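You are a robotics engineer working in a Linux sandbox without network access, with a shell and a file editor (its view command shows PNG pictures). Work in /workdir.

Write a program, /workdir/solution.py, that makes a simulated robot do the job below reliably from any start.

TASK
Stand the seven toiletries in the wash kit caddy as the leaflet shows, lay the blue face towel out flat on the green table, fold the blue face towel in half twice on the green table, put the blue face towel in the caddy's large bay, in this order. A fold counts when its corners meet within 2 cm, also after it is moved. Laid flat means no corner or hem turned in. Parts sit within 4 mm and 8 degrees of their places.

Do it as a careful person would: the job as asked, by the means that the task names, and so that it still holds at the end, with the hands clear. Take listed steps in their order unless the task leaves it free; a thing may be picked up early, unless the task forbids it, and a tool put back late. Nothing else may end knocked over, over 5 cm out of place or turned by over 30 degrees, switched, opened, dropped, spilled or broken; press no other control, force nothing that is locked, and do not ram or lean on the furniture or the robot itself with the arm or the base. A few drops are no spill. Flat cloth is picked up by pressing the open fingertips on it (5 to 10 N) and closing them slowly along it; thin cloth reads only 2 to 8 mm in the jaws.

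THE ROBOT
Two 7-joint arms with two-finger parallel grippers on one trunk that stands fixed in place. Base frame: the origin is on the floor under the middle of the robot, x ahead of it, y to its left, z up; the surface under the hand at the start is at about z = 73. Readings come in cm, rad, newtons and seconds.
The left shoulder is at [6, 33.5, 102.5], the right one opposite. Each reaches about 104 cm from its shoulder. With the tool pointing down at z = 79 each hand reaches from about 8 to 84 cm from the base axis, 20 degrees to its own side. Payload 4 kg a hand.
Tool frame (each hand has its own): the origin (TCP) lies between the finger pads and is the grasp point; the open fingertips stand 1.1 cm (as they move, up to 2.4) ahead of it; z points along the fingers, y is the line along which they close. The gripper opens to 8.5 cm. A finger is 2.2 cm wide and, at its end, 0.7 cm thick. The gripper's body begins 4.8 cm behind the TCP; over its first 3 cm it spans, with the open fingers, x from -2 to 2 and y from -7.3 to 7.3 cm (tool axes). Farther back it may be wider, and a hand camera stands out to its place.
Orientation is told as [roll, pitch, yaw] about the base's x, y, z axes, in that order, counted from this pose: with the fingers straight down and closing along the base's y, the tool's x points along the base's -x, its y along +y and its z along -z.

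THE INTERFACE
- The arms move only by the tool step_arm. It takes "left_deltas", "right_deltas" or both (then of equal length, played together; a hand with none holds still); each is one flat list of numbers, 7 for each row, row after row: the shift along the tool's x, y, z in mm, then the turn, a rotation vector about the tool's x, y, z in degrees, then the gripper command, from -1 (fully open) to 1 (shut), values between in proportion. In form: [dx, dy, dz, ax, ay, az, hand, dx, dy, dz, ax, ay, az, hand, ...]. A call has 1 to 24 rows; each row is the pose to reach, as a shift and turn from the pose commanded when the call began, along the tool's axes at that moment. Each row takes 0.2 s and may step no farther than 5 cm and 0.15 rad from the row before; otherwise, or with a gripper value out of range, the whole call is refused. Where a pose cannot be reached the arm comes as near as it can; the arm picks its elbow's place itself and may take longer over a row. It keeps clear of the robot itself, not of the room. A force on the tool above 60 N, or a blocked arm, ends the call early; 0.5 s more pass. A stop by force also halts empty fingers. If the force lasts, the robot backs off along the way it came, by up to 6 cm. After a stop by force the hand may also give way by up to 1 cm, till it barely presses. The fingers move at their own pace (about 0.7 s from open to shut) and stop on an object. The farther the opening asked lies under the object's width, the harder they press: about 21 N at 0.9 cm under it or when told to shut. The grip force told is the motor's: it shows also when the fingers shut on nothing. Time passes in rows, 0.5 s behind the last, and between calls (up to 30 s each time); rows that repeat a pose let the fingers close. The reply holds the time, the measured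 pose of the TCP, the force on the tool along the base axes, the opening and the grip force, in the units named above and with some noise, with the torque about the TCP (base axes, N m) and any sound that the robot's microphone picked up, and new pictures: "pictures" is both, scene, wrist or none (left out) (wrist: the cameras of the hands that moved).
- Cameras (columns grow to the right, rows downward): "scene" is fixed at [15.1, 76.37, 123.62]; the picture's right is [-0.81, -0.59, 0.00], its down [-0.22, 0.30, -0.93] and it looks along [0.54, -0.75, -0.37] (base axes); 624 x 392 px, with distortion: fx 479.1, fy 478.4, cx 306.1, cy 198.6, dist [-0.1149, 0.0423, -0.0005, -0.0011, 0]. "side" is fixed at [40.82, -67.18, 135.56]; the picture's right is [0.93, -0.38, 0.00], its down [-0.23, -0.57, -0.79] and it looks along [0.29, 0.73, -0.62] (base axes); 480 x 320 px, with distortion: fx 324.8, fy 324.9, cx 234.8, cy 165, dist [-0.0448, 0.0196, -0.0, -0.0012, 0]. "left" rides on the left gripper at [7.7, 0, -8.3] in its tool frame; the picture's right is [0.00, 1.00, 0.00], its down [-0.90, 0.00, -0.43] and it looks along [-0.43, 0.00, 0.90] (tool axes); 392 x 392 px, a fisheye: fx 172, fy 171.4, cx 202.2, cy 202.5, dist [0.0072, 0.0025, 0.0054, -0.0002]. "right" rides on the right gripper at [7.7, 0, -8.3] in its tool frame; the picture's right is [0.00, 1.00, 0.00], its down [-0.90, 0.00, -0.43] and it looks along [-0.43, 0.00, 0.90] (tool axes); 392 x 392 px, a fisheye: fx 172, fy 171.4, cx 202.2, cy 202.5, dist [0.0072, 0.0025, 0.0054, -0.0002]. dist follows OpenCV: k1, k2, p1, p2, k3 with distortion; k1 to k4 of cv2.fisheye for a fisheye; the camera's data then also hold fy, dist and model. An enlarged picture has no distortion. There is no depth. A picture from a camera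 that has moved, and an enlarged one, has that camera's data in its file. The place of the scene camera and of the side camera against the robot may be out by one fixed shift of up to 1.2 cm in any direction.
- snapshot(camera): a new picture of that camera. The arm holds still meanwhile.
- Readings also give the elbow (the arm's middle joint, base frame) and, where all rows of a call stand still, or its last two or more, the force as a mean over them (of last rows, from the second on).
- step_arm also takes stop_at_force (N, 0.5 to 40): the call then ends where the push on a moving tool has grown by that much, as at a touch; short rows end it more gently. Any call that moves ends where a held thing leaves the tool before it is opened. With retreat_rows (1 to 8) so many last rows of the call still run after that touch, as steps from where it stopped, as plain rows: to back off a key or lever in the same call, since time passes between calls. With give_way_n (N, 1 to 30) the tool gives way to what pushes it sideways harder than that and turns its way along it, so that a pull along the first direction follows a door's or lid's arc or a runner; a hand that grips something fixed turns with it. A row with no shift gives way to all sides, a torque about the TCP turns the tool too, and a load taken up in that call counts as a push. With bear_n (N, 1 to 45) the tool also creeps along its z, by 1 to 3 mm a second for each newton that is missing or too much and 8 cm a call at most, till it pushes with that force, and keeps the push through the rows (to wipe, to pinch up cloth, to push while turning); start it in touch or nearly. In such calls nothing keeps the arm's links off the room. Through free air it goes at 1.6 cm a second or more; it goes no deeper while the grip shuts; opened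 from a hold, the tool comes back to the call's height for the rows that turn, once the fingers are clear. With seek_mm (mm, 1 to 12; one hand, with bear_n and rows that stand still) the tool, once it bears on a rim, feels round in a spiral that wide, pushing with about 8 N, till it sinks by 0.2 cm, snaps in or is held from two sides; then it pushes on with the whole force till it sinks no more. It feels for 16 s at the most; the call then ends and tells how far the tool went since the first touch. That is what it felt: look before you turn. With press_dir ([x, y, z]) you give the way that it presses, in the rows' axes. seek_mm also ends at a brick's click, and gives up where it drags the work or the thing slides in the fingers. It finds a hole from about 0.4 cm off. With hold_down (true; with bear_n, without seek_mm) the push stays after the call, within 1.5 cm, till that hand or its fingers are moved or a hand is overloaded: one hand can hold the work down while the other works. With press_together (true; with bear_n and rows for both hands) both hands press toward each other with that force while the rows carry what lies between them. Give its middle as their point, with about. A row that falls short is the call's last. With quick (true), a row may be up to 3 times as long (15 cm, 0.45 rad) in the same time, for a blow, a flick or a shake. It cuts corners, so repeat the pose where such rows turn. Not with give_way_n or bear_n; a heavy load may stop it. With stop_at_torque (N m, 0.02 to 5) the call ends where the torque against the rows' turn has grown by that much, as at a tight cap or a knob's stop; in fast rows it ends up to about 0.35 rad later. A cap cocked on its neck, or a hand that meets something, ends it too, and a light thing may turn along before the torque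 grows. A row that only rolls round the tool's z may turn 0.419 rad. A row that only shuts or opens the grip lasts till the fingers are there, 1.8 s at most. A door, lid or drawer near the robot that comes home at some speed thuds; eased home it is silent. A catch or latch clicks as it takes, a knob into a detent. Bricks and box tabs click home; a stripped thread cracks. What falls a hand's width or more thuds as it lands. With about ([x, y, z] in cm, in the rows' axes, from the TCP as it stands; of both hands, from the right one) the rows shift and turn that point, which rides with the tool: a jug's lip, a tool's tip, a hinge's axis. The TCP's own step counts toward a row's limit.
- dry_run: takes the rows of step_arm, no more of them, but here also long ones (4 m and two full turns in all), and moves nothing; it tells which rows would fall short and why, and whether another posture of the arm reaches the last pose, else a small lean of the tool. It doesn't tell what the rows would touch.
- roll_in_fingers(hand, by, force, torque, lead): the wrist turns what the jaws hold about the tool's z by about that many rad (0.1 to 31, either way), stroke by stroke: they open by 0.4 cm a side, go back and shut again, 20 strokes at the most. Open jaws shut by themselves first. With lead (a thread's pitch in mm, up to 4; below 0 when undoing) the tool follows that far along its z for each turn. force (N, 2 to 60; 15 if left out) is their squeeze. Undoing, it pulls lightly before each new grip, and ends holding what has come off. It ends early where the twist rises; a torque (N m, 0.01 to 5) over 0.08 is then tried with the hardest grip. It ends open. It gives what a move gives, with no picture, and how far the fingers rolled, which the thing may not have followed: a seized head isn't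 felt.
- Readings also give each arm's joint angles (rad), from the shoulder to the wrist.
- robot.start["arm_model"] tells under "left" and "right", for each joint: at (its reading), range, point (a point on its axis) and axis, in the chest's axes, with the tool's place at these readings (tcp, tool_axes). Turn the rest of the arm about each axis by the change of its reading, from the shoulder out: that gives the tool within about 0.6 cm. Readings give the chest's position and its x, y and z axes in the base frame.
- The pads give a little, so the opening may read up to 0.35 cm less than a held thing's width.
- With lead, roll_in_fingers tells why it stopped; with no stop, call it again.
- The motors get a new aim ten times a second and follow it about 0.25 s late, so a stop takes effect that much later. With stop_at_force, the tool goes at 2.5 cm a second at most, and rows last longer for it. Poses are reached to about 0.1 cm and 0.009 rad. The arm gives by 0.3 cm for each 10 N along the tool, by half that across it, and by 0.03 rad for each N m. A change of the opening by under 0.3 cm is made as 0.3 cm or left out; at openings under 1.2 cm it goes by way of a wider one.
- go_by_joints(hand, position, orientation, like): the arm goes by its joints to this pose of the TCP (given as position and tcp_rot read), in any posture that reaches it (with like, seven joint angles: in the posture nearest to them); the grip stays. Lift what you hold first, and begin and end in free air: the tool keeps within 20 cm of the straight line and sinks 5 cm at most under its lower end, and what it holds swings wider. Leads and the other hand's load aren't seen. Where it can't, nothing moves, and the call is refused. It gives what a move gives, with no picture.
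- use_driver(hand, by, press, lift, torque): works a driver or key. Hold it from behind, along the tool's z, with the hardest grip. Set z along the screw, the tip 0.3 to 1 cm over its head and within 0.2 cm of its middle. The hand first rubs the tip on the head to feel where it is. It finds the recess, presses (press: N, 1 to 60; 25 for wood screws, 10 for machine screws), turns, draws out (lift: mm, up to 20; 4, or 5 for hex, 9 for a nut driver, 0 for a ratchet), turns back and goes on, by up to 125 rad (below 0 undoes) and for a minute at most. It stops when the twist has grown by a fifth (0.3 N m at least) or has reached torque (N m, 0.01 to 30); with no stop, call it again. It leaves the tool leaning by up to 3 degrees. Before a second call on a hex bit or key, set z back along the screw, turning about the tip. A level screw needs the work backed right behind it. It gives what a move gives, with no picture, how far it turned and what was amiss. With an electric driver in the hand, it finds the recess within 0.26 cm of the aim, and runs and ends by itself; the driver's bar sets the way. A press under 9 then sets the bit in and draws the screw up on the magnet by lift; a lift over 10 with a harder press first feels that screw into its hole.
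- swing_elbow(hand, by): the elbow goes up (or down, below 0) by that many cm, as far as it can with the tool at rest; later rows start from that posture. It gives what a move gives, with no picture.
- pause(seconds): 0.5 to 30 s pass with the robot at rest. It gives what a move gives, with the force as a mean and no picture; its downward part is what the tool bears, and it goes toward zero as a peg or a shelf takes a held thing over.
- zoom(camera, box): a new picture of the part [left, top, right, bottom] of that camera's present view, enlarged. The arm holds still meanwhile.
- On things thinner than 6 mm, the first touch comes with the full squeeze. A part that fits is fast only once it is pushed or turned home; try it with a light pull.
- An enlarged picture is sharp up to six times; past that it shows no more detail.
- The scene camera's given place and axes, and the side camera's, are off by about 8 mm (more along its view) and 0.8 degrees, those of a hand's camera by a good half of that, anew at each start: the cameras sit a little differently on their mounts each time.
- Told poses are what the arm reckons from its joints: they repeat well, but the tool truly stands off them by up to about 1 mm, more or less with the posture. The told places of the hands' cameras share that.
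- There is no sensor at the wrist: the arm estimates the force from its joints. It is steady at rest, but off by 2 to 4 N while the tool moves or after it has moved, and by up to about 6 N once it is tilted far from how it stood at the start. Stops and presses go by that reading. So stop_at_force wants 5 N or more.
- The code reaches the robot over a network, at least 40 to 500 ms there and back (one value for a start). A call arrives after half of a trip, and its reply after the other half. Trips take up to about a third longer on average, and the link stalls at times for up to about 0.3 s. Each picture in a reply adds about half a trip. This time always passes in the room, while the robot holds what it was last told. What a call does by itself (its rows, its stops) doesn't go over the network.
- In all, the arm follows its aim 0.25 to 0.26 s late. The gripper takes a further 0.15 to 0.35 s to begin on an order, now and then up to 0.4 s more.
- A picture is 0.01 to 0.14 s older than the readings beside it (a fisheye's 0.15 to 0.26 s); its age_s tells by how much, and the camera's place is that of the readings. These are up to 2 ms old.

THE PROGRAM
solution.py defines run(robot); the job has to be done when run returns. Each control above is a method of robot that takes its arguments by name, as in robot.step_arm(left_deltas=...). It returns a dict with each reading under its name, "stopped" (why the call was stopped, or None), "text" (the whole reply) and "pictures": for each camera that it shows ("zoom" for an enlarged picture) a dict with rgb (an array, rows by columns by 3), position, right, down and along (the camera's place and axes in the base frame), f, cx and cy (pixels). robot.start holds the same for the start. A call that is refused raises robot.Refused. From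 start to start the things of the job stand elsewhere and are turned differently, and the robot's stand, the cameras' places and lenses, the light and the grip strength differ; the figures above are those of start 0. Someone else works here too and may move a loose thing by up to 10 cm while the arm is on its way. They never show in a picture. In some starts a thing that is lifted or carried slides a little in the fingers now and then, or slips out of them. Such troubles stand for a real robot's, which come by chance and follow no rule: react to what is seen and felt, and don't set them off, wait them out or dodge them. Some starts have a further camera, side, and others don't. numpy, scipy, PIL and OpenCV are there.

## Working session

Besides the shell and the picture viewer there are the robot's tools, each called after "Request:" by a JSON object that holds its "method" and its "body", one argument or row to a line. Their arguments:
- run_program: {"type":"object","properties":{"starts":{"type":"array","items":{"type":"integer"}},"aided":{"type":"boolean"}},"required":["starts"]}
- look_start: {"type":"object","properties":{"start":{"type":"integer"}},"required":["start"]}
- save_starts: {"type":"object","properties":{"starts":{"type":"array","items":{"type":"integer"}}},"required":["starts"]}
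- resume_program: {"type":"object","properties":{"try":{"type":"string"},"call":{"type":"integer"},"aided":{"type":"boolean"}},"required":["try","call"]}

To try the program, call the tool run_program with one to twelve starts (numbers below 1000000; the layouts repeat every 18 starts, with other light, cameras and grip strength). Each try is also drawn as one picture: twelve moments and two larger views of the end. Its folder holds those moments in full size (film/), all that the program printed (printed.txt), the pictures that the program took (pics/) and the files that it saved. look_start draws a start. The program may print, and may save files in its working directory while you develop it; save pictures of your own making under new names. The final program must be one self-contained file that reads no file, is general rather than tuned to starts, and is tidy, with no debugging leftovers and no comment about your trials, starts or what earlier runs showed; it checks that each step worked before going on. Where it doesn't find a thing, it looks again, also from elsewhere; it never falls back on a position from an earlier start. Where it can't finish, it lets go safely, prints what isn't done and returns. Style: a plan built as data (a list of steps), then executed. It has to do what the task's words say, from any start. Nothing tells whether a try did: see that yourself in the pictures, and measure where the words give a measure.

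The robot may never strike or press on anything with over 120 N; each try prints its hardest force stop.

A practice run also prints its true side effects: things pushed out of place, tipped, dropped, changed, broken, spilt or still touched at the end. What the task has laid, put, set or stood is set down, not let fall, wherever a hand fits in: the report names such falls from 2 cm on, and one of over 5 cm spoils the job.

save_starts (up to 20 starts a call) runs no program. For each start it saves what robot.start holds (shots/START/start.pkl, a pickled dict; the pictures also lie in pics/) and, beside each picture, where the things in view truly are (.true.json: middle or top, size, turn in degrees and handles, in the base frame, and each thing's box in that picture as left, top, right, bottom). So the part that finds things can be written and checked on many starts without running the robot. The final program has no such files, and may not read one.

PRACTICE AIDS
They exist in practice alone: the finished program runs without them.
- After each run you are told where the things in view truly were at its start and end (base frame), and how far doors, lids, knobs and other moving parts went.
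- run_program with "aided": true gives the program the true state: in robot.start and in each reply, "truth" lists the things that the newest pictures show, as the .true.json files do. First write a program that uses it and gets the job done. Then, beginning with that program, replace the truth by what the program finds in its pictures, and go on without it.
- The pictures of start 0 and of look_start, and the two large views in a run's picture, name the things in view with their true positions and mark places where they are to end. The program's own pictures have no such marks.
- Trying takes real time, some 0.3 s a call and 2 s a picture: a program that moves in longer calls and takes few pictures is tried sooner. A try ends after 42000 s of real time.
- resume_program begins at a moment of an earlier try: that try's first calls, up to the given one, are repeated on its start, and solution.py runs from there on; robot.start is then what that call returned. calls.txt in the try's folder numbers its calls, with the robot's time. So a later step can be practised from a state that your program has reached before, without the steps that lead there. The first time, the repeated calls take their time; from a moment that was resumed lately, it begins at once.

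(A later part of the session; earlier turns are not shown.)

```bash
cd /workdir && cat dev/p3_*.py
```

```text
# ---------------------------------------------------------------- the things of the job

TABLE = 73.0
FLOOR = TABLE + 0.4
RIM = TABLE + 2.4
CAP = 1.4
CADDY_SIZE = (28.2, 19.8)
BAY_MIDDLE, BAY_SIZE = (4.8, 0.0), (17.4, 18.6)
TABLE_GREEN = np.array([0.76, 1.0, 0.89])
COLOURS = {  # hue, how far it may differ, least saturation
    "green": (140, 22, 0.45), "pink": (322, 22, 0.18), "blue": (217, 11, 0.55), "orange": (32, 16, 0.45),
    "purple": (260, 24, 0.25), "red": (2, 16, 0.42), "towel": (200, 14, 0.38), "table": (144, 38, 0.15)}


class Toiletry:
    """A bottle or a box. Its own axes: x along its width, z up from the middle of its foot."""

    def __init__(self, name, colour, size, socket):
        self.name, self.colour, self.size, self.socket = name, colour, np.array(size), socket
        self.height = size[2]
        self.round = name.endswith("bottle")
        self.top_colour = "white" if self.round else colour
        self.foot, self.axes = None, np.eye(3)
        self.likely, self.patches, self.stowed = [], [], False

    def has_fallen(self):
        return self.axes[2, 2] < 0.98

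    def middle(self):
        return self.foot + self.axes[:, 2] * self.height / 2

    def level_side(self):
        """Which of its own x and y lies level, when it has fallen over."""
        return int(np.abs(self.axes[2, :2]).argmin())

    def lying_width(self):
        return self.size[0 if self.round else self.level_side()]

    def section(self, z, scale=1.0, play=0.0):
        if self.round:
            return ring([0.0, 0.0, z], scale * self.size[0] / 2 + play)
        return rectangle([0.0, 0.0, z], scale * self.size[:2] + 2 * play)

    def top(self):
        return self.section(self.height, 0.745) if self.round else self.section(self.height, play=-0.02)

    def outline(self, eye):
        """Its clear edges, seen from a point above and beside it, in its own axes."""
        def facing(section):
            return ((eye - section[:, 0]) * np.cross(section[:, 1], UP)).sum(1) > 0

        base, front = self.section(0.03), facing(self.section(0.0))
        edges = [self.top(), base[front], base[front]]
        if self.round:
            edges.append(self.section(self.height - CAP, 0.75)[front])
        for index in np.flatnonzero(front != np.roll(front, 1)):
            low = (base[index - 1, 0] + base[index, 0]) / 2
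            if not self.round:
                low[:2] = np.sign(low[:2]) * self.size[:2] / 2
            edges.append(stroke(low, low + UP * (self.height - 3.0), 12))
        return np.vstack(edges)

    def face(self, eye):
        """Points all over the side that is turned toward a point, in its own axes."""
        across, z = (grid.ravel() for grid in np.meshgrid(np.linspace(-1, 1, 17), np.arange(0.25, self.height - 0.3, 0.1)))
        if self.round:
            radius = self.size[0] / 2 * np.interp(self.height - z, [CAP, CAP + 0.5, CAP + 1.3], [0.74, 0.88, 1.0])
            return np.vstack([radius * heading(angle_of(eye) + 0.85 * across), z]).T
        front = np.eye(2)[np.abs(eye[:2]).argmax()] * np.sign(eye[:2])
        return np.column_stack([(front + 0.8 * np.outer(across, left_of(front))) * self.size[:2] / 2, z])

    def hull(self):
        """Points all round it, where it now is."""
        rounds = [self.section(z)[:, 0] for z in np.linspace(0.0, self.height, 7)]
        if not self.round:
            rounds.append(block([0, 0, self.height / 2], self.size / 2))
        return np.vstack(rounds) @ self.axes.T + self.foot

    def skin(self):
        """Points on the edges of its coloured part, in its own axes."""
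        if self.round:
            rings = ((0.0, 0.88), (0.4, 0.96), (self.height - CAP - 1.3, 0.96), (self.height - CAP - 0.1, 0.54))
            return np.vstack([self.section(z, scale)[::2, 0] for z, scale in rings])
        grid = lattice((0.25, 0.5, 0.25), (2, 1, 2))
        return (grid[(np.abs(grid) == 0.5).sum(1) > 1] + 0.5 * UP) * self.size

    def stand(self, xy, yaw=0.0, z=TABLE):
        self.foot, self.axes = np.array([xy[0], xy[1], z]), turned([0.0, 0.0, yaw])

    def set_middle(self, middle, axes):
        self.foot, self.axes = middle - axes[:, 2] * self.height / 2, axes


def lying_axes(yaw, side):
    """The axes of a thing that lies flat with its top toward yaw, and with its x (side 0) or its y level."""
    along = np.append(heading(yaw), 0.0)
    return np.column_stack([UP, np.cross(along, UP), along] if side else [np.cross(UP, along), UP, along])


def leaflet():
    """The toiletries in the leaflet's order, each with its socket in the caddy's axes."""
    return [Toiletry("shampoo bottle", "green", (2.8, 2.8, 8.8), (-6.9, 6.6)),
            Toiletry("cologne bottle", "pink", (2.8, 2.8, 8.8), (-6.9, 2.1)),
            Toiletry("mouthwash bottle", "blue", (3.3, 3.3, 7.8), (-6.9, -2.4)),
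            Toiletry("lotion bottle", "orange", (2.4, 2.4, 8.0), (-6.9, -6.8)),
            Toiletry("soap box", "purple", (5.0, 2.2, 7.2), (-12.1, 5.6)),
            Toiletry("talc box", "white", (3.8, 2.2, 7.6), (-12.1, -6.0)),
            Toiletry("toothpaste box", "red", (3.0, 2.4, 10.5), (-12.1, -0.6))]


class Caddy:
    """Its own axes: x from the sockets toward the large bay, the origin in its middle."""

    def __init__(self, toiletries):
        self.toiletries = toiletries
        self.place, self.known = np.zeros(3), False

    def set_at(self, place):
        """Notes a new place for it and for what stands in it."""
        self.place, self.known = place, True
        for thing in self.toiletries:
            if thing.stowed:
                thing.stand(self.at(thing.socket), place[2] + np.pi / 2, FLOOR)

    def at(self, spot, z=RIM):
        return np.append(self.place[:2] + turned([0, 0, self.place[2]])[:2, :2] @ spot, z)

    def own(self, points):
        return (np.asarray(points)[..., :2] - self.place[:2]) @ turned([0, 0, self.place[2]])[:2, :2]

    def covers(self, points, margin=0.0):
        return (np.abs(self.own(points)) < np.array(CADDY_SIZE) / 2 + margin).all(-1)

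    def in_bay(self, points, margin=0.0):
        return (np.abs(self.own(points) - BAY_MIDDLE) < np.array(BAY_SIZE) / 2 + margin).all(-1)

    def levels(self, xy):
        """The heights at which a thing might rest there."""
        return [FLOOR] if self.in_bay(xy) else [RIM, FLOOR] if self.covers(xy) else [TABLE]

    def hull(self):
        """Points all over its deck and the tops of its walls."""
        spots = lattice(np.array(CADDY_SIZE) / 96, (48, 48))
        spots = spots[(np.abs(spots - BAY_MIDDLE) > np.array(BAY_SIZE) / 2 - 0.1).any(1)]
        return spots[::3] @ turned([0, 0, self.place[2]]).T[:2] + self.at((0.0, 0.0))

    def sockets(self, toiletries):
        return [reverse(placed(thing.section(0.0, play=0.09), [*thing.socket, 0.0], turned([0, 0, np.pi / 2])))
                for thing in toiletries]

    def edges(self):
        """The rims of the empty sockets and of the deck round them."""
        near, far, half = -CADDY_SIZE[0] / 2, BAY_MIDDLE[0] - BAY_SIZE[0] / 2, CADDY_SIZE[1] / 2
        deck = rectangle([(near + far) / 2, 0.0, 0.0], (far - near, 2 * half), 16, 1.0)
        return np.vstack([deck, *self.sockets(thing for thing in self.toiletries if not thing.stowed)])

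    def laid(self, outline, place=None):
        x, y, yaw = self.place if place is None else place
        return placed(outline, [x, y, RIM], turned([0.0, 0.0, yaw]))

    def stencil(self, yaw, cell):
        """How the caddy looks from above: light, with darker sockets, on a dark ground."""
        half = int(19 / cell)
        image = np.zeros((2 * half + 1,) * 2, np.float32)
        shapes = [(rectangle([0, 0, 0], CADDY_SIZE, spare=0.0), 1.0),
                  *((socket, 0.0) for socket in self.sockets(self.toiletries))]
        for outline, value in shapes:
            cells = self.laid(outline, (0.0, 0.0, yaw))[:, 0, 1::-1] / cell + half
            cv2.fillPoly(image, [np.int32(np.round(cells * 16))], value, shift=4)
        return image


class Chart:
    """A level grid of places, rows along x and columns along y."""

    def __init__(self, low, high, cell):
        self.low, self.cell = np.array(low, float), cell
        self.xy = np.dstack(np.meshgrid(*(np.arange(a, b, cell) for a, b in zip(low, high)), indexing="ij"))

    def at(self, z):
        return np.dstack([self.xy, np.full(self.xy.shape[:2], z)])

    def paint(self, view, z, image=None):
        """What a view shows on this grid at a height, and where it shows anything."""
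        points = self.at(z)
        pixels, local = view.project(points), (points - view.place) @ view.axes
        above_fingers = local[..., 1] < 0.16 * local[..., 2]
        return view.sample(pixels, image), view.shows(pixels) & above_fingers

    def blurred(self, image, radius):
        return cv2.GaussianBlur(np.float32(image), (0, 0), radius / self.cell)

    def grown(self, mask, by):
        """The mask, grown or (below 0) shrunk by so much."""
        if by < 0:
            return ~self.grown(~mask, -by)
        return cv2.distanceTransform(np.uint8(~mask), cv2.DIST_L2, 5) * self.cell <= by

    def value(self, image, xy):
        """The image's values at places."""
        return ndimage.map_coordinates(np.float32(image), np.moveaxis((xy - self.low) / self.cell, -1, 0), order=1)

    def peaks(self, scores, count, apart):
        scores = scores.copy()
        for _ in range(count):
            index = np.unravel_index(scores.argmax(), scores.shape)
            yield self.xy[index], float(scores[index])
            scores[np.linalg.norm(self.xy - self.xy[index], axis=2) < apart] = -np.inf


class Palette:
    """Tells colours apart, with the camera's cast taken out by the green of the table."""

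    def __init__(self, table_colour=TABLE_GREEN):
        self.gain = np.float32(TABLE_GREEN * table_colour[1] / table_colour)

    def match(self, view, colour):
        """An image that tells, from 0 to 1, where the view has that colour."""
        rgb = cv2.GaussianBlur(np.float32(view.rgb), (0, 0), 0.6)
        burnt_out, glaring = np.clip((rgb.min(2, keepdims=True) - 215) / 30, 0, 1), rgb.max(2) > 240
        rgb = rgb * (self.gain + burnt_out * (1 - self.gain)) / 255
        hue, saturation, value = np.moveaxis(cv2.cvtColor(rgb, cv2.COLOR_RGB2HSV), -1, 0)
        if colour == "white":
            bright = np.clip(1.1 * np.median(value), 0.3, 0.45)
            return np.clip((0.2 - saturation) / 0.06, 0, 1) * np.clip((value - bright) / 0.12, 0, 1)
        middle, width, least = COLOURS[colour]
        return (np.clip(3 - 3 * np.abs(wrapped(hue - middle, 360)) / (1.2 * width + 18 * glaring), 0, 1)
                * np.clip((saturation - least) / 0.1 + 0.5, 0, 1) * (value > 0.12))


def spot_caddy(caddy, view):
    """The caddy's rough place in a wide picture, and how well it matches."""
    chart = Chart((10, -75), (105, 45), 0.3)
    colours, seen = chart.paint(view, RIM)
    light = colours.min(2)
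    light = np.where(seen, light, np.median(light[seen])).astype(np.float32)
    light = chart.blurred(light, 0.2) - 0.8 * chart.blurred(light, 2.5)
    best = (-1.0, None)
    for yaw in np.arange(-np.pi, np.pi, 0.04):
        stencil = caddy.stencil(yaw, chart.cell)
        stencil = chart.blurred(stencil, 0.2) - 0.8 * chart.blurred(stencil, 2.5)
        _, score, _, (column, row) = cv2.minMaxLoc(cv2.matchTemplate(light, stencil, cv2.TM_CCOEFF_NORMED))
        if score > best[0]:
            best = (score, np.append(chart.xy[row + len(stencil) // 2, column + len(stencil) // 2], yaw))
    return best[1], best[0]


def standing_scores(thing, views, chart, palette):
    """For each place, how much the views look as if the thing stood there."""
    tops, bodies, shadows, counts = [], [], [], []
    radius = 0.37 * thing.size[0] if thing.round else 0.5 * thing.size[1]
    for view in views:
        colour = palette.match(view, thing.colour)
        top, seen = chart.paint(view, TABLE + thing.height, palette.match(view, thing.top_colour))
        tops.append(seen * (chart.blurred(top, 0.6 * radius) - 0.7 * chart.blurred(top, 1.2 * thing.size[0])))
        column = [chart.paint(view, TABLE + z, colour)[0] for z in np.linspace(1, thing.height - 1.5, 4)]
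        bodies.append(seen * chart.blurred(np.mean(column, 0), 0.5 * thing.size[1]))
        shadows.append(np.where(seen, top, 1.0))
        counts.append(seen)
    count = np.maximum(np.sum(counts, 0), 1.5)
    common = chart.blurred(np.min(shadows, 0) * np.any(counts, 0), 1.2)
    around = np.max([np.roll(common, np.round(5.5 * heading(angle) / chart.cell).astype(int), (0, 1))
                     for angle in np.arange(0, 2 * np.pi, 0.5)], 0)
    return np.maximum(np.sum(tops, 0) / count, 0) * np.sqrt(np.sum(bodies, 0) / count) * (1 - 0.85 * around)


def colour_scores(thing, views, chart, palette):
    """For each place, how much the views agree that the thing's colour lies there."""
    colours, seen = zip(*(chart.paint(view, TABLE + 1.8, palette.match(view, thing.colour)) for view in views))
    return chart.blurred(np.sum(np.multiply(colours, seen), 0) / np.maximum(np.sum(seen, 0), 1.5), 1.0)


def edges_in(chart, view, z, width):
    """From 0 to 1, where on a chart a view shows steps of colour."""
    colours = chart.blurred(chart.paint(view, z)[0], chart.cell)
    slope = np.linalg.norm(np.gradient(colours, axis=(0, 1)), axis=(0, 3))
    return chart.blurred(np.minimum(slope, 8.0) / 8.0, width)


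def best_placing(chart, border, yaws, rate):
    """Tries all places and yaws of a figure. rate(mean) scores them by mean(image, the figure's points).

    Returns the best x, y and yaw, and all that `rate` gives there; its first item is the score.
    """
    half, best = int(border / chart.cell), None
    rows, columns = np.array(chart.xy.shape[:2]) - 2 * half
    for yaw in yaws:
        def mean(image, points):
            cells = np.round(points[:, :2] @ turned([0, 0, yaw])[:2, :2].T / chart.cell).astype(int) + half
            return np.mean([image[a:a + rows, b:b + columns] for a, b in cells], 0)

        rated = np.array(rate(mean))
        row, column = np.unravel_index(rated[0].argmax(), (rows, columns))
        if best is None or rated[0, row, column] > best[1][0]:
            best = np.append(chart.xy[row + half, column + half], yaw), rated[:, row, column]
    return best


def fit_lying(thing, view, palette, xy, z, search):
    """Fits a pale box, lying flat near a place, to the edges in a view. Returns its middle and axes, or None."""
    chart, fits = Chart(xy - search - 6.5, xy + search + 6.5, 0.12), []
    for side in (0, 1):
        top = z + thing.size[1 - side]
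        edges, colour = edges_in(chart, view, top, 0.14), chart.paint(view, top, palette.match(view, thing.colour))[0]
        border = rectangle(np.zeros(3), (thing.height, thing.size[side]), 7, 0.4)[:, 0]

        def rate(mean):
            sides = [mean(edges, points) for points in np.split(border, 4)]
            merits = np.mean(sides, 0), mean(colour, border * [0.8, 0.6, 0.0]), np.min(sides, 0)
            return sum(merits), *merits

        found, rated = best_placing(chart, 6.5, np.arange(0, np.pi, 0.05), rate)
        log('fit_lying',thing.name,side,found,rated)  #DBG
        if (rated[1:] > [0.4, 0.5, 0.33]).all():
            fits.append((rated[0], np.append(found[:2], (z + top) / 2), lying_axes(found[2], side)))
    return max(fits, key=lambda fit: fit[0])[1:] if fits else None


def patch_in(view, palette, colour, xy):
    """The pixels of the largest patch of a colour round a place, and their size there."""
    scale = (np.append(xy, RIM) - view.place) @ view.axes[:, 2] / view.focal[0]
    near = view.covered_by([block([*xy, RIM + 2.5], [6.5, 6.5, 5.0])])
    mask = ndimage.binary_opening(palette.match(view, colour) * near > 0.45)
    mask &= largest(ndimage.binary_dilation(mask, iterations=int(0.5 / scale) + 1))
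    return np.argwhere(mask)[:, ::-1], scale


def fit_fallen(thing, views, palette, xy):
    """Fits a coloured thing, in any pose near a place, to how far its colour reaches all ways in several views.

    Returns its middle and axes, or None.
    """
    ways, skin, reaches = heading(np.arange(20) * np.pi / 10), thing.skin(), []
    for view in views:
        pixels, scale = patch_in(view, palette, thing.colour, xy)
        if len(pixels) * scale ** 2 > 2.0:
            reaches.append((view, (pixels @ ways).max(0) + 0.5, scale))
    if len(reaches) < 2:
        return None
    centre, chance, count = skin.mean(0), np.random.default_rng(0), 900
    middles = np.append(xy, RIM + 1.0) + chance.normal(size=(count, 3))
    turns = Rotation.from_quat(chance.normal(size=(count, 4))).as_matrix()
    for spread in np.geomspace(0.8, 0.02, 36):
        middles = middles + chance.normal(size=(count, 3)) * spread
        turns = turned(chance.normal(size=(count, 3)) * spread * 0.4) @ turns
        points = (skin - centre) @ np.swapaxes(turns, 1, 2) + middles[:, None]
        misses = np.hstack([((view.project(points) @ ways).max(1) - reach) * scale for view, reach, scale in reaches])
        costs = np.log1p(np.abs(misses) / 0.2).mean(1) + 0.3 * np.maximum(TABLE - points[..., 2].min(1), 0)
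        fittest = np.argsort(costs)[:count // 5].repeat(5)
        middles, turns = middles[fittest], turns[fittest]
        turns[1::5] *= [1, -1, -1]
    log('fit_fallen',thing.name,middles[0],turns[0][:,2],round(costs.min(),3))  #DBG
    axes = turns[0]
    if thing.round:
        level = unit(np.cross(UP, axes[:, 2]))
        axes = np.column_stack([level, np.cross(axes[:, 2], level), axes[:, 2]])
    return (middles[0] + axes[:, 2] * (thing.height / 2 - centre[2]), axes) if costs.min() < 1.0 else None


def band_at_foot(thing, view):
    """How much darker a view shows a box's face at its foot, where its dark band belongs, than farther up."""
    toward_eye = np.sign((view.place - thing.foot) @ thing.axes[:, 1])

    def light(low, high):
        points = [(x * thing.size[0], toward_eye * thing.size[1] / 2, z)
                  for x in np.linspace(-0.42, 0.42, 9) for z in np.linspace(low, high, 5)]
        return np.log(np.median(view.sample(view.project(np.array(points) @ thing.axes.T + thing.foot)).max(1)) + 10)

    facing = abs(unit(view.place - thing.middle()) @ thing.axes[:, 1])
    return (light(2.1, 2.9) - light(0.25, 0.9)) * facing


def fit_standing(thing, view, palette, xy, z=TABLE, search=2.5):
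    """Fits the thing's top near a place. Returns x, y and yaw, or None if it does not stand there."""
    chart = Chart(np.array(xy) - search - 4, np.array(xy) + search + 4, 0.06)
    edges, rim = edges_in(chart, view, z + thing.height, 0.08), thing.top()[:, 0]
    lid = chart.paint(view, z + thing.height, palette.match(view, thing.top_colour))[0]
    rough, _ = best_placing(chart, 4.0, [0.0] if thing.round else np.arange(0, np.pi, 0.06),
                            lambda mean: [mean(edges, rim) + mean(lid - edges, 0.6 * rim) - 0.3 * mean(lid, 1.25 * rim)])
    found, share = fit_outlines(
        lambda p: [(view, placed(thing.top(), [p[0], p[1], z], turned([0, 0, p[2]])))],
        rough, (0.2, 0.12), spread=(1, 1, 0.01 if thing.round else 1))
    log('fit_standing',thing.name,found,round(share,2))  #DBG
    fits = share > (0.45 if thing.round else 0.6)
    return found if fits and shows_colours(thing, view, palette, [*found[:2], z], found[2]) else None


def shows_colours(thing, view, palette, foot, yaw):
    """Whether the view has the thing's colours where it would stand."""
    def share(points, colour):
        return view.sample(view.project(points @ turned([0, 0, yaw]).T + foot), palette.match(view, colour)).mean()

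    body = np.vstack([thing.section(thing.height - depth, 0.93)[:, 0] for depth in (2.7, 4.0)])
    log('colours',round(share(thing.top()[:, 0] * [0.7, 0.7, 1], thing.top_colour),2),round(share(body, thing.colour),2))  #DBG
    return (share(thing.top()[:, 0] * [0.7, 0.7, 1], thing.top_colour) > 0.65
            and (not thing.round or share(body, thing.colour) > 0.06))


def still_stands(thing, view, palette):
    """Whether a close view shows the thing's top where it was measured."""
    top = placed(thing.top(), thing.foot, thing.axes)
    _, share = fit_outlines(lambda p: [(view, placed(top, [*p, 0.0], np.eye(3)))], (0, 0), (0.3, 0.12), spread=(1, 1))
    inside = (top[:, 0] + top[:, 0].mean(0)) / 2
    log('still',round(share,2),view.sample(view.project(inside), palette.match(view, "table")).mean())  #DBG
    return share > 0.45 and view.sample(view.project(inside), palette.match(view, "table")).mean() < 0.6


def fit_gripped(thing, view):
    """The foot of a thing that stands between the closed fingers, as the hand's camera sees it."""
    outline = placed(thing.outline((view.place - thing.foot) @ thing.axes), thing.foot, thing.axes)
    shifts = lattice((0.02, 0.02, 0.0), (15, 15, 0))
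    scores = sharpness(view, outline, outline[:, 0] + shifts[:, None])
    return thing.foot + shifts[np.argmax(scores - 0.25 * np.linalg.norm(shifts, axis=1))]


def print_of(view, points):
    """The fine pattern, such as lettering, that a view shows at the points; scaled to unit length."""
    scale = np.linalg.norm(points.reshape(-1, 3)[0] - view.place) / view.focal[0]
    image = np.sqrt(np.float32(view.rgb)).mean(2)
    image = cv2.GaussianBlur(image, (0, 0), 0.04 / scale) - cv2.GaussianBlur(image, (0, 0), 0.13 / scale)
    values = np.tanh(view.sample(view.project(points), image) / 0.5)
    return values / np.linalg.norm(values, axis=-1, keepdims=True)
```

```bash
cd /workdir && sed -n 1,380p dev/p4_*.py
```

```text
# ---------------------------------------------------------------- looking round

PARKED = make_pose((35.0, 52.0), 103.0, 0.9)


class Job:
    """The robot and what it knows of the things."""

    def __init__(self, robot):
        self.body = Body(robot)
        self.left, self.right = (self.body.arms[hand] for hand in HANDS)
        self.toiletries = leaflet()
        self.caddy = Caddy(self.toiletries)
        self.palettes = {hand: Palette() for hand in HANDS}
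        self.hold = self.towel = self.table_top = None
        self.tries, self.last_way = Counter(), 1.0

    def rise(self, hand, z):
        arm = self.body.arms[hand]
        if arm.pose[2] < z - 0.5:
            self.body.move({hand: arm.in_reach(make_pose(arm.pose, z, arm.pose[5]))}, within=2.0)

    def go(self, hand, pose, near=None, opening=None):
        """Takes an empty hand to a pose high over the table."""
        arm = self.body.arms[hand]
        pose = arm.in_reach(arm.unwound(pose, near))
        self.rise(hand, min(pose[2], TABLE + 20))
        if abs(pose[5] - arm.pose[5]) > 1.7 or arm.is_twisted():
            self.rise(hand, TABLE + 22)
            self.body.swing(hand, arm.in_reach(make_pose(pose, max(pose[2], TABLE + 22), pose[5])))
        self.body.move({hand: pose}, opening)

    def park(self, hand):
        arm = self.body.arms[hand]
        self.rise(hand, PARKED[2] - 6)
        self.body.swing(hand, arm.unwound(PARKED * [1, arm.side, 1, 1, 1, arm.side], near=0.0))

    def others(self, thing=None):
        return [other.hull() for other in self.toiletries if other is not thing and other.foot is not None]

    def view_from(self, place, yaw, points, hand="right"):
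        self.go(hand, self.body.camera_over(hand, place, yaw))
        return self.body.look(hand, points)


def fit_mount(caddy, views):
    """Fits the caddy's place and the camera's true mount together: those nine numbers, and how well they fit."""
    def scene(numbers):
        return [(View(view.picture, numbers[3:]), caddy.laid(caddy.edges(), numbers[:3])) for view in views]

    guess, spread = np.r_[caddy.place, np.zeros(6)], np.array([9, 9, 1, 0.5, 0.5, 0.5, 0.01, 0.01, 0.01])
    shifts, rough = lattice((0.12, 0.12, 0.0), (24, 24, 0)), []
    for view, edges in scene(guess):
        placings = edges[:, 0] + shifts[:, None]
        rough.append(view.project(placings[sharpness(view, edges, placings).argmax()]))

    def misses(numbers):
        pixels = np.array([view.project(edges[:, 0]) for view, edges in scene(numbers)])
        return np.r_[(pixels - rough).mean(1).ravel(), (numbers - guess) / spread * [1, 1, 50, *np.ones(6)]]

    start = least_squares(misses, guess, loss="soft_l1", f_scale=3.0).x
    return fit_outlines(scene, start, (0.8, 0.6, 0.4, 0.25, 0.15), spread)


def calibrate(job, hand, eyes):
    """Measures a hand's camera, its mount and its colours, on the caddy; tells whether that worked."""
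    caddy = job.caddy
    deck = caddy.laid(caddy.edges())[:, 0]
    views = [job.view_from(deck.mean(0) + offset, yaw, np.vstack([deck + 2 * UP, deck - 2 * UP]), hand)
             for offset, yaw in eyes]
    numbers, share = fit_mount(caddy, views)
    log('calib',hand,numbers[:6],np.degrees(numbers[6:]),share)  #DBG
    if share < 0.75:
        return False
    if hand == "right":
        caddy.set_at(numbers[:3])
    job.body.camera_error[hand] = numbers[3:]
    chart = Chart(caddy.place[:2] - 25, caddy.place[:2] + 25, 0.5)
    colours, seen = chart.paint(views[0], TABLE)
    beside = seen & caddy.covers(chart.xy, 6.0) & ~caddy.covers(chart.xy, 2.5)
    greenish = beside & (colours[..., 1] > 1.1 * colours[..., 0]) & (colours[..., 1] > 0.95 * colours[..., 2])
    job.palettes[hand] = Palette(np.median(colours[greenish], 0))
    return True


def caddy_sightings(job):
    """Looks for the caddy from one place after another, and notes its rough place each time it shows."""
    for place in ((50, -22, 116), (44, -42, 114), (48, 4, 114), (36, -16, 118)):
        view = job.view_from(place, -1.0, block([place[0] + 8, place[1], TABLE], [28, 28, 0]))
        found, score = spot_caddy(job.caddy, view)
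        log('spot',found,score)  #DBG
        if score > 0.25:
            job.caddy.set_at(found)
            job.caddy.known = False
            yield found


def find_caddy(job):
    """Finds the caddy with the right hand's camera."""
    job.park("left")
    eyes = [((-7, 16, 40), -1.2), ((-7, -14, 40), -1.2), ((0, 0, 21), -1.2), ((0, 0, 30), -2.8), ((0, 0, 21), -4.4)]
    if not any(calibrate(job, "right", eyes) for _ in caddy_sightings(job)):
        raise Trouble("the caddy was not found")


def match_cameras(job):
    """Brings the left hand's camera into line with the right one."""
    job.park("right")
    matched = calibrate(job, "left", [((0, 20, 36), 3.1), ((0, 8, 32), 4.2), ((0, 12, 22), 3.1), ((0, 6, 28), 1.9)])
    job.park("left")
    if not matched:
        refind_caddy(job)
        raise Trouble("the left hand's camera did not see the caddy in its place")


def edges_shown(job, view, edges):
    """Those of the caddy's edges that nothing hides in a view of the right hand."""
    arm, points = job.right, job.caddy.laid(edges)[:, 0]
    gripper = [block([0, 0, -low - 2], [front, half, 2]) @ arm.axes.T + arm.pose[:3]
               for _, front, half, low in gripper_parts(arm.opening)[:3]]
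    return edges[view.shows(view.project(points), 8) & ~view.hides(job.others() + gripper, points)]


def follow_caddy(job, view):
    """Refits the caddy in a close view; tells whether nothing speaks against its place."""
    caddy, edges = job.caddy, edges_shown(job, view, job.caddy.edges())
    if len(edges) < 30:
        return True
    place, share = fit_outlines(lambda p: [(view, caddy.laid(edges, p))], caddy.place, (0.3, 0.15), (0.1, 0.1, 0.002))
    log('caddy',place-caddy.place,round(share,2),len(edges))  #DBG
    if share > 0.45:
        caddy.set_at(place)
    return share > 0.35


def refit_caddy(job, view):
    """Fits the caddy near its noted place in a view that shows all of it; tells whether it is there."""
    caddy = job.caddy
    edges = edges_shown(job, view, np.vstack([caddy.edges(), rectangle(np.zeros(3), CADDY_SIZE, 24, 1.0)]))
    if len(edges) < 30:
        return False
    places = caddy.place + lattice((0.2, 0.2, 0.015), (12, 12, 6))
    scores = sharpness(view, caddy.laid(edges), np.array([caddy.laid(edges, place)[:, 0] for place in places]))
    place, share = fit_outlines(lambda p: [(view, caddy.laid(edges, p))], places[scores.argmax()], (0.4, 0.25, 0.15))
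    log('refit',place-caddy.place,round(share,2),len(edges))  #DBG
    if share > 0.55:
        caddy.set_at(place)
    return share > 0.55


def refind_caddy(job):
    """Measures the caddy anew, and searches for it if it has been moved."""
    def lies_there():
        return refit_caddy(job, job.view_from(job.caddy.at((-4.0, 0.0), RIM + 32), -1.57,
                                              block(job.caddy.at((0.0, 0.0)), [17, 14, 0])))

    job.caddy.known = lies_there() or any(lies_there() for _ in caddy_sightings(job))
    if not job.caddy.known:
        raise Trouble("the caddy was not found")


def survey(job, shift):
    """Views of the table round the caddy from three places."""
    views = []
    for offset in ((-14, -14), (-19, 4), (-17, 24)):
        place = job.caddy.place[:2] + offset + shift
        place[0] = np.clip(place[0], 36, 54)
        views.append(job.view_from([*place, TABLE + 41], -1.57, block([place[0] + 4, place[1], RIM], [27, 23, 0])))
    return views


def find_toiletries(job, shift):
    """Notes for each toiletry that is not stowed where it is likely to stand, and where its colour shows."""
    views, caddy, palette = survey(job, shift), job.caddy, job.palettes["right"]
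    chart = Chart(caddy.place[:2] - [46, 34], caddy.place[:2] + [15, 54], 0.25)
    beside_caddy = ~caddy.covers(chart.xy, 0.5)
    free = beside_caddy.copy()
    for thing in sorted(job.toiletries, key=lambda thing: thing.colour == "white"):
        if thing.stowed:
            continue
        peaks = list(chart.peaks(standing_scores(thing, views, chart, palette) * free, 3, 4.5))
        log('peaks',thing.name,np.array([[*p,s] for p,s in peaks]).ravel())  #DBG
        thing.likely = [xy for xy, score in peaks if score > max(0.05, 0.3 * peaks[0][1])]
        if thing.foot is not None:
            near = np.linalg.norm(chart.xy - thing.foot[:2], axis=2) < 25
            scores = colour_scores(thing, views, chart, palette) * near * (beside_caddy | (thing.colour != "white"))
            thing.patches = [xy for xy, score in chart.peaks(scores, 2, 7.0) if score > 0.2]
        if thing.likely:
            thing.stand(thing.likely[0])
            free &= np.linalg.norm(chart.xy - thing.likely[0], axis=2) > 2.4


def look_down_on(job, thing, xy, z):
    """Measures a standing thing from straight above; tells whether it is there."""
    eye = [*xy, max(z + thing.height + 17, TABLE + 26)]
    view = job.view_from(eye, job.right.pose[5], block([*xy, z + thing.height], [4.5, 4.5, 0.5]))
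    found = fit_standing(thing, view, job.palettes["right"], xy, z)
    neighbours = [other.foot[:2] for other in job.toiletries if other.stowed and other is not thing]
    if found is None or any(np.linalg.norm(found[:2] - foot) < 2.0 for foot in neighbours):
        return False
    thing.stand(found[:2], found[2], z)
    return True


def view_round(job, xy, half, eye=(0, 0, 30)):
    return job.view_from(np.append(xy, TABLE) + eye, -np.pi / 2, block([*xy, RIM + 1], [half, half, 2]))


def stands_near(job, thing, xy):
    return any(look_down_on(job, thing, xy, level) for level in job.caddy.levels(xy))


def turn_right_way(thing, views):
    """Turns the noted pose of a fallen box end for end if the views speak for that."""
    merits = {}
    for _ in range(2):
        thing.set_middle(thing.middle(), thing.axes * [1, -1, -1])
        merits[sum(band_at_foot(thing, view) for view in views)] = thing.axes
    log('way round',np.array(list(merits)))  #DBG
    thing.set_middle(thing.middle(), merits[max(merits)])


def look_for_coloured(job, thing, xy):
    """Searches round a place for a coloured thing in any pose; tells whether it is there."""
    palette = job.palettes["right"]
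    for _ in range(2):
        views = [view_round(job, xy, 9.5, eye) for eye in ((0, 0, 30), (0, -14, 26), (-14, 0, 26), (0, 9, 28))]
        chart, before = Chart(xy - 13, xy + 13, 0.25), xy
        xy, score = next(chart.peaks(colour_scores(thing, views, chart, palette), 1, 1.0))
        log('colour peak',xy,score)  #DBG
        if score < 0.15 or np.linalg.norm(xy - before) < 4.5:
            break
    found = fit_fallen(thing, views, palette, xy) if score > 0.15 else None
    if found is None:
        return score > 0.06 and stands_near(job, thing, xy)
    middle, axes = found
    if abs(axes[2, 2]) > 0.8 and stands_near(job, thing, middle[:2]):
        return True
    thing.set_middle(middle, axes)
    side, level = thing.level_side(), job.caddy.levels(middle[:2])[0]
    if abs(axes[2, 2]) < 0.15 and thing.hull()[:, 2].min() < level + 0.6:
        thing.set_middle(np.append(middle[:2], level + thing.size[1 - side] / 2), lying_axes(angle_of(axes[:, 2]), side))
    if not thing.round:
        turn_right_way(thing, views)
    lying_log(thing)  #DBG
    return thing.has_fallen()


def look_for_white(job, thing, xy):
    """Searches round a place for a white box that stands or lies; tells whether it is there."""
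    caddy, palette, view = job.caddy, job.palettes["right"], view_round(job, xy, 14)
    for z in (FLOOR, RIM) if caddy.covers(xy, 5.0) else (TABLE,):
        found = fit_standing(thing, view, palette, xy, z, search=5.0)
        if found is not None and stands_near(job, thing, found[:2]):
            return True
    for search in (7.0, 2.0):
        found = fit_lying(thing, view, palette, xy, caddy.levels(xy)[0], search)
        if found is None:
            return False
        thing.set_middle(*found)
        xy, sideways = thing.middle()[:2], left_of(thing.axes[:, 2])
        view = view_round(job, xy, 8.5, (*(9.0 * sideways * -np.sign(sideways[0]) * (search < 7.0)), 30))
    turn_right_way(thing, [view])
    lying_log(thing)  #DBG
    return True


def locate(job, thing):
    """Measures where the thing stands or lies, first where it is thought to be."""
    look_round = look_for_white if thing.colour == "white" else look_for_coloured
    for shift in (None, (0, 0), (7, 9), (-6, -9)):
        if shift is not None:
            find_toiletries(job, shift)
        if (any(look_down_on(job, thing, xy, TABLE) for xy in thing.likely)
                or any(look_round(job, thing, xy) for xy in thing.patches)):
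            thing.likely, thing.patches = [], [thing.middle()[:2]]
            return
    raise Trouble(f"the {thing.name} was not found")


# ---------------------------------------------------------------- holding a toiletry

def gripper_parts(opening):
    """Fingers, knuckles, body, camera and wrist: from and to along the tool's x, half width, lowest point."""
    return [(-1.1, 1.1, opening / 2 + 1.3, -2.4), (-1.7, 1.7, opening / 2 + 3.3, 1.7),
            (-2.0, 2.0, max(7.0, opening / 2 + 4.0), 3.5), (2.0, 10.5, 3.0, 6.5), (-4.5, 4.5, 4.5, 10.0)]


def room_for(poses, parts, bodies):
    """The least gap between the parts, at any of the poses or above them, and the bodies."""
    points, gap = np.vstack([np.zeros((1, 3)), *bodies]), 9.0
    for pose in poses:
        x, y, z = ((points - pose[:3]) @ axes_of(pose)).T
        for back, front, half, low in parts:
            beyond = np.maximum([np.maximum(back - x, x - front), np.abs(y) - half, low + z], 0)
            gap = min(gap, np.sqrt((beyond ** 2).sum(0).min()))
    return gap


def settle(job, pose, within):
    """Nudges the right hand till a point 5 cm beyond its fingers is at its place."""
    arm = job.right
    for _ in range(4):
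        miss = arm.pose[:3] + 5 * arm.axes[:, 2] - pose[:3] - 5 * axes_of(pose)[:, 2]
        if np.linalg.norm(miss[:2]) < within and job.body.miss("right", pose) < 0.25:
            break
        job.body.follow({"right": pose}, rows=2)


def take(job, thing, pose, width):
    """Lowers the open fingers round a thing and shuts them just enough to hold it."""
    body, arm = job.body, job.right
    body.follow({"right": pose}, step=0.5, stop_at_force=10)
    if body.miss("right", pose) > 0.6:
        raise Trouble(f"the fingers did not get round the {thing.name}")
    settle(job, pose, 0.06)
    body.grip(["right"], width - 0.6, rows=3)
    if thing.has_fallen() and arm.opening < width - 0.4 and width > thing.size[1]:
        width = thing.size[1]
        body.grip(["right"], width - 0.6, rows=3)
    job.hold = Hold(job, thing, max(width, arm.opening))
    if not width - 0.4 < arm.opening < thing.size[0 if thing.has_fallen() or width > thing.size[1] else 1] + 0.3:
        job.hold.release()
        raise Trouble(f"the {thing.name} is not in the fingers")
    return job.hold


def slid(points, slides):
    """Points in the tool's axes after slides along the pads: each a shift in x and z and a turn about y."""
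    turns = turned(np.multiply.outer(slides[..., 2], [0.0, 1.0, 0.0]))
    return points @ np.swapaxes(turns, -1, -2) + (slides[..., :2] @ np.eye(3)[[0, 2]])[..., None, :]


class Hold:
    """A toiletry in the right hand: its foot and axes in the tool's axes, and the print on its face."""

    def __init__(self, job, thing, width):
        self.job, self.arm, self.thing, self.width = job, job.right, thing, width
        self.taken_at, self.face, self.pattern = self.arm.pose, None, None
        self.note()

    def note(self):
        self.foot = (self.thing.foot - self.arm.pose[:3]) @ self.arm.axes
        self.axes = self.arm.axes.T @ self.thing.axes

    def study(self):
        """Measures how a standing thing sits in the fingers."""
        view = self.picture()
        if self.in_sight(view):
            self.thing.foot = fit_gripped(self.thing, view)
        self.note()
        self.face = (self.face_in(view) - self.arm.pose[:3]) @ self.arm.axes
        log('gripped',self.foot,self.in_sight(view))  #DBG
        self.check(view)

    def picture(self, also=()):
        hull = self.thing.hull()
        return self.job.body.look("right", [*(hull + (hull - hull.mean(0)) * 0.25), *also])

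    def face_in(self, view):
        thing = self.thing
        return thing.face((view.place - thing.foot) @ thing.axes) @ thing.axes.T + thing.foot

    def in_sight(self, view):
        nearer = [hull for hull in self.job.others(self.thing)
                  if (hull.mean(0) - self.thing.foot) @ self.arm.axes[:, 0] > 1]
        return view.hides(nearer, self.face_in(view)).mean() < 0.15

    def carry_along(self):
        """Brings the thing's noted place up to date with the hand's; returns the height of its lowest point."""
        thing = self.thing
        thing.foot, thing.axes = self.arm.pose[:3] + self.arm.axes @ self.foot, self.arm.axes @ self.axes
        thing.likely, thing.patches = [], [thing.middle()[:2]]
        if self.arm.opening < self.width - 0.4:
            raise Trouble(f"the {thing.name} slipped out of the fingers")
        return thing.hull()[:, 2].min()

    def check(self, view):
```

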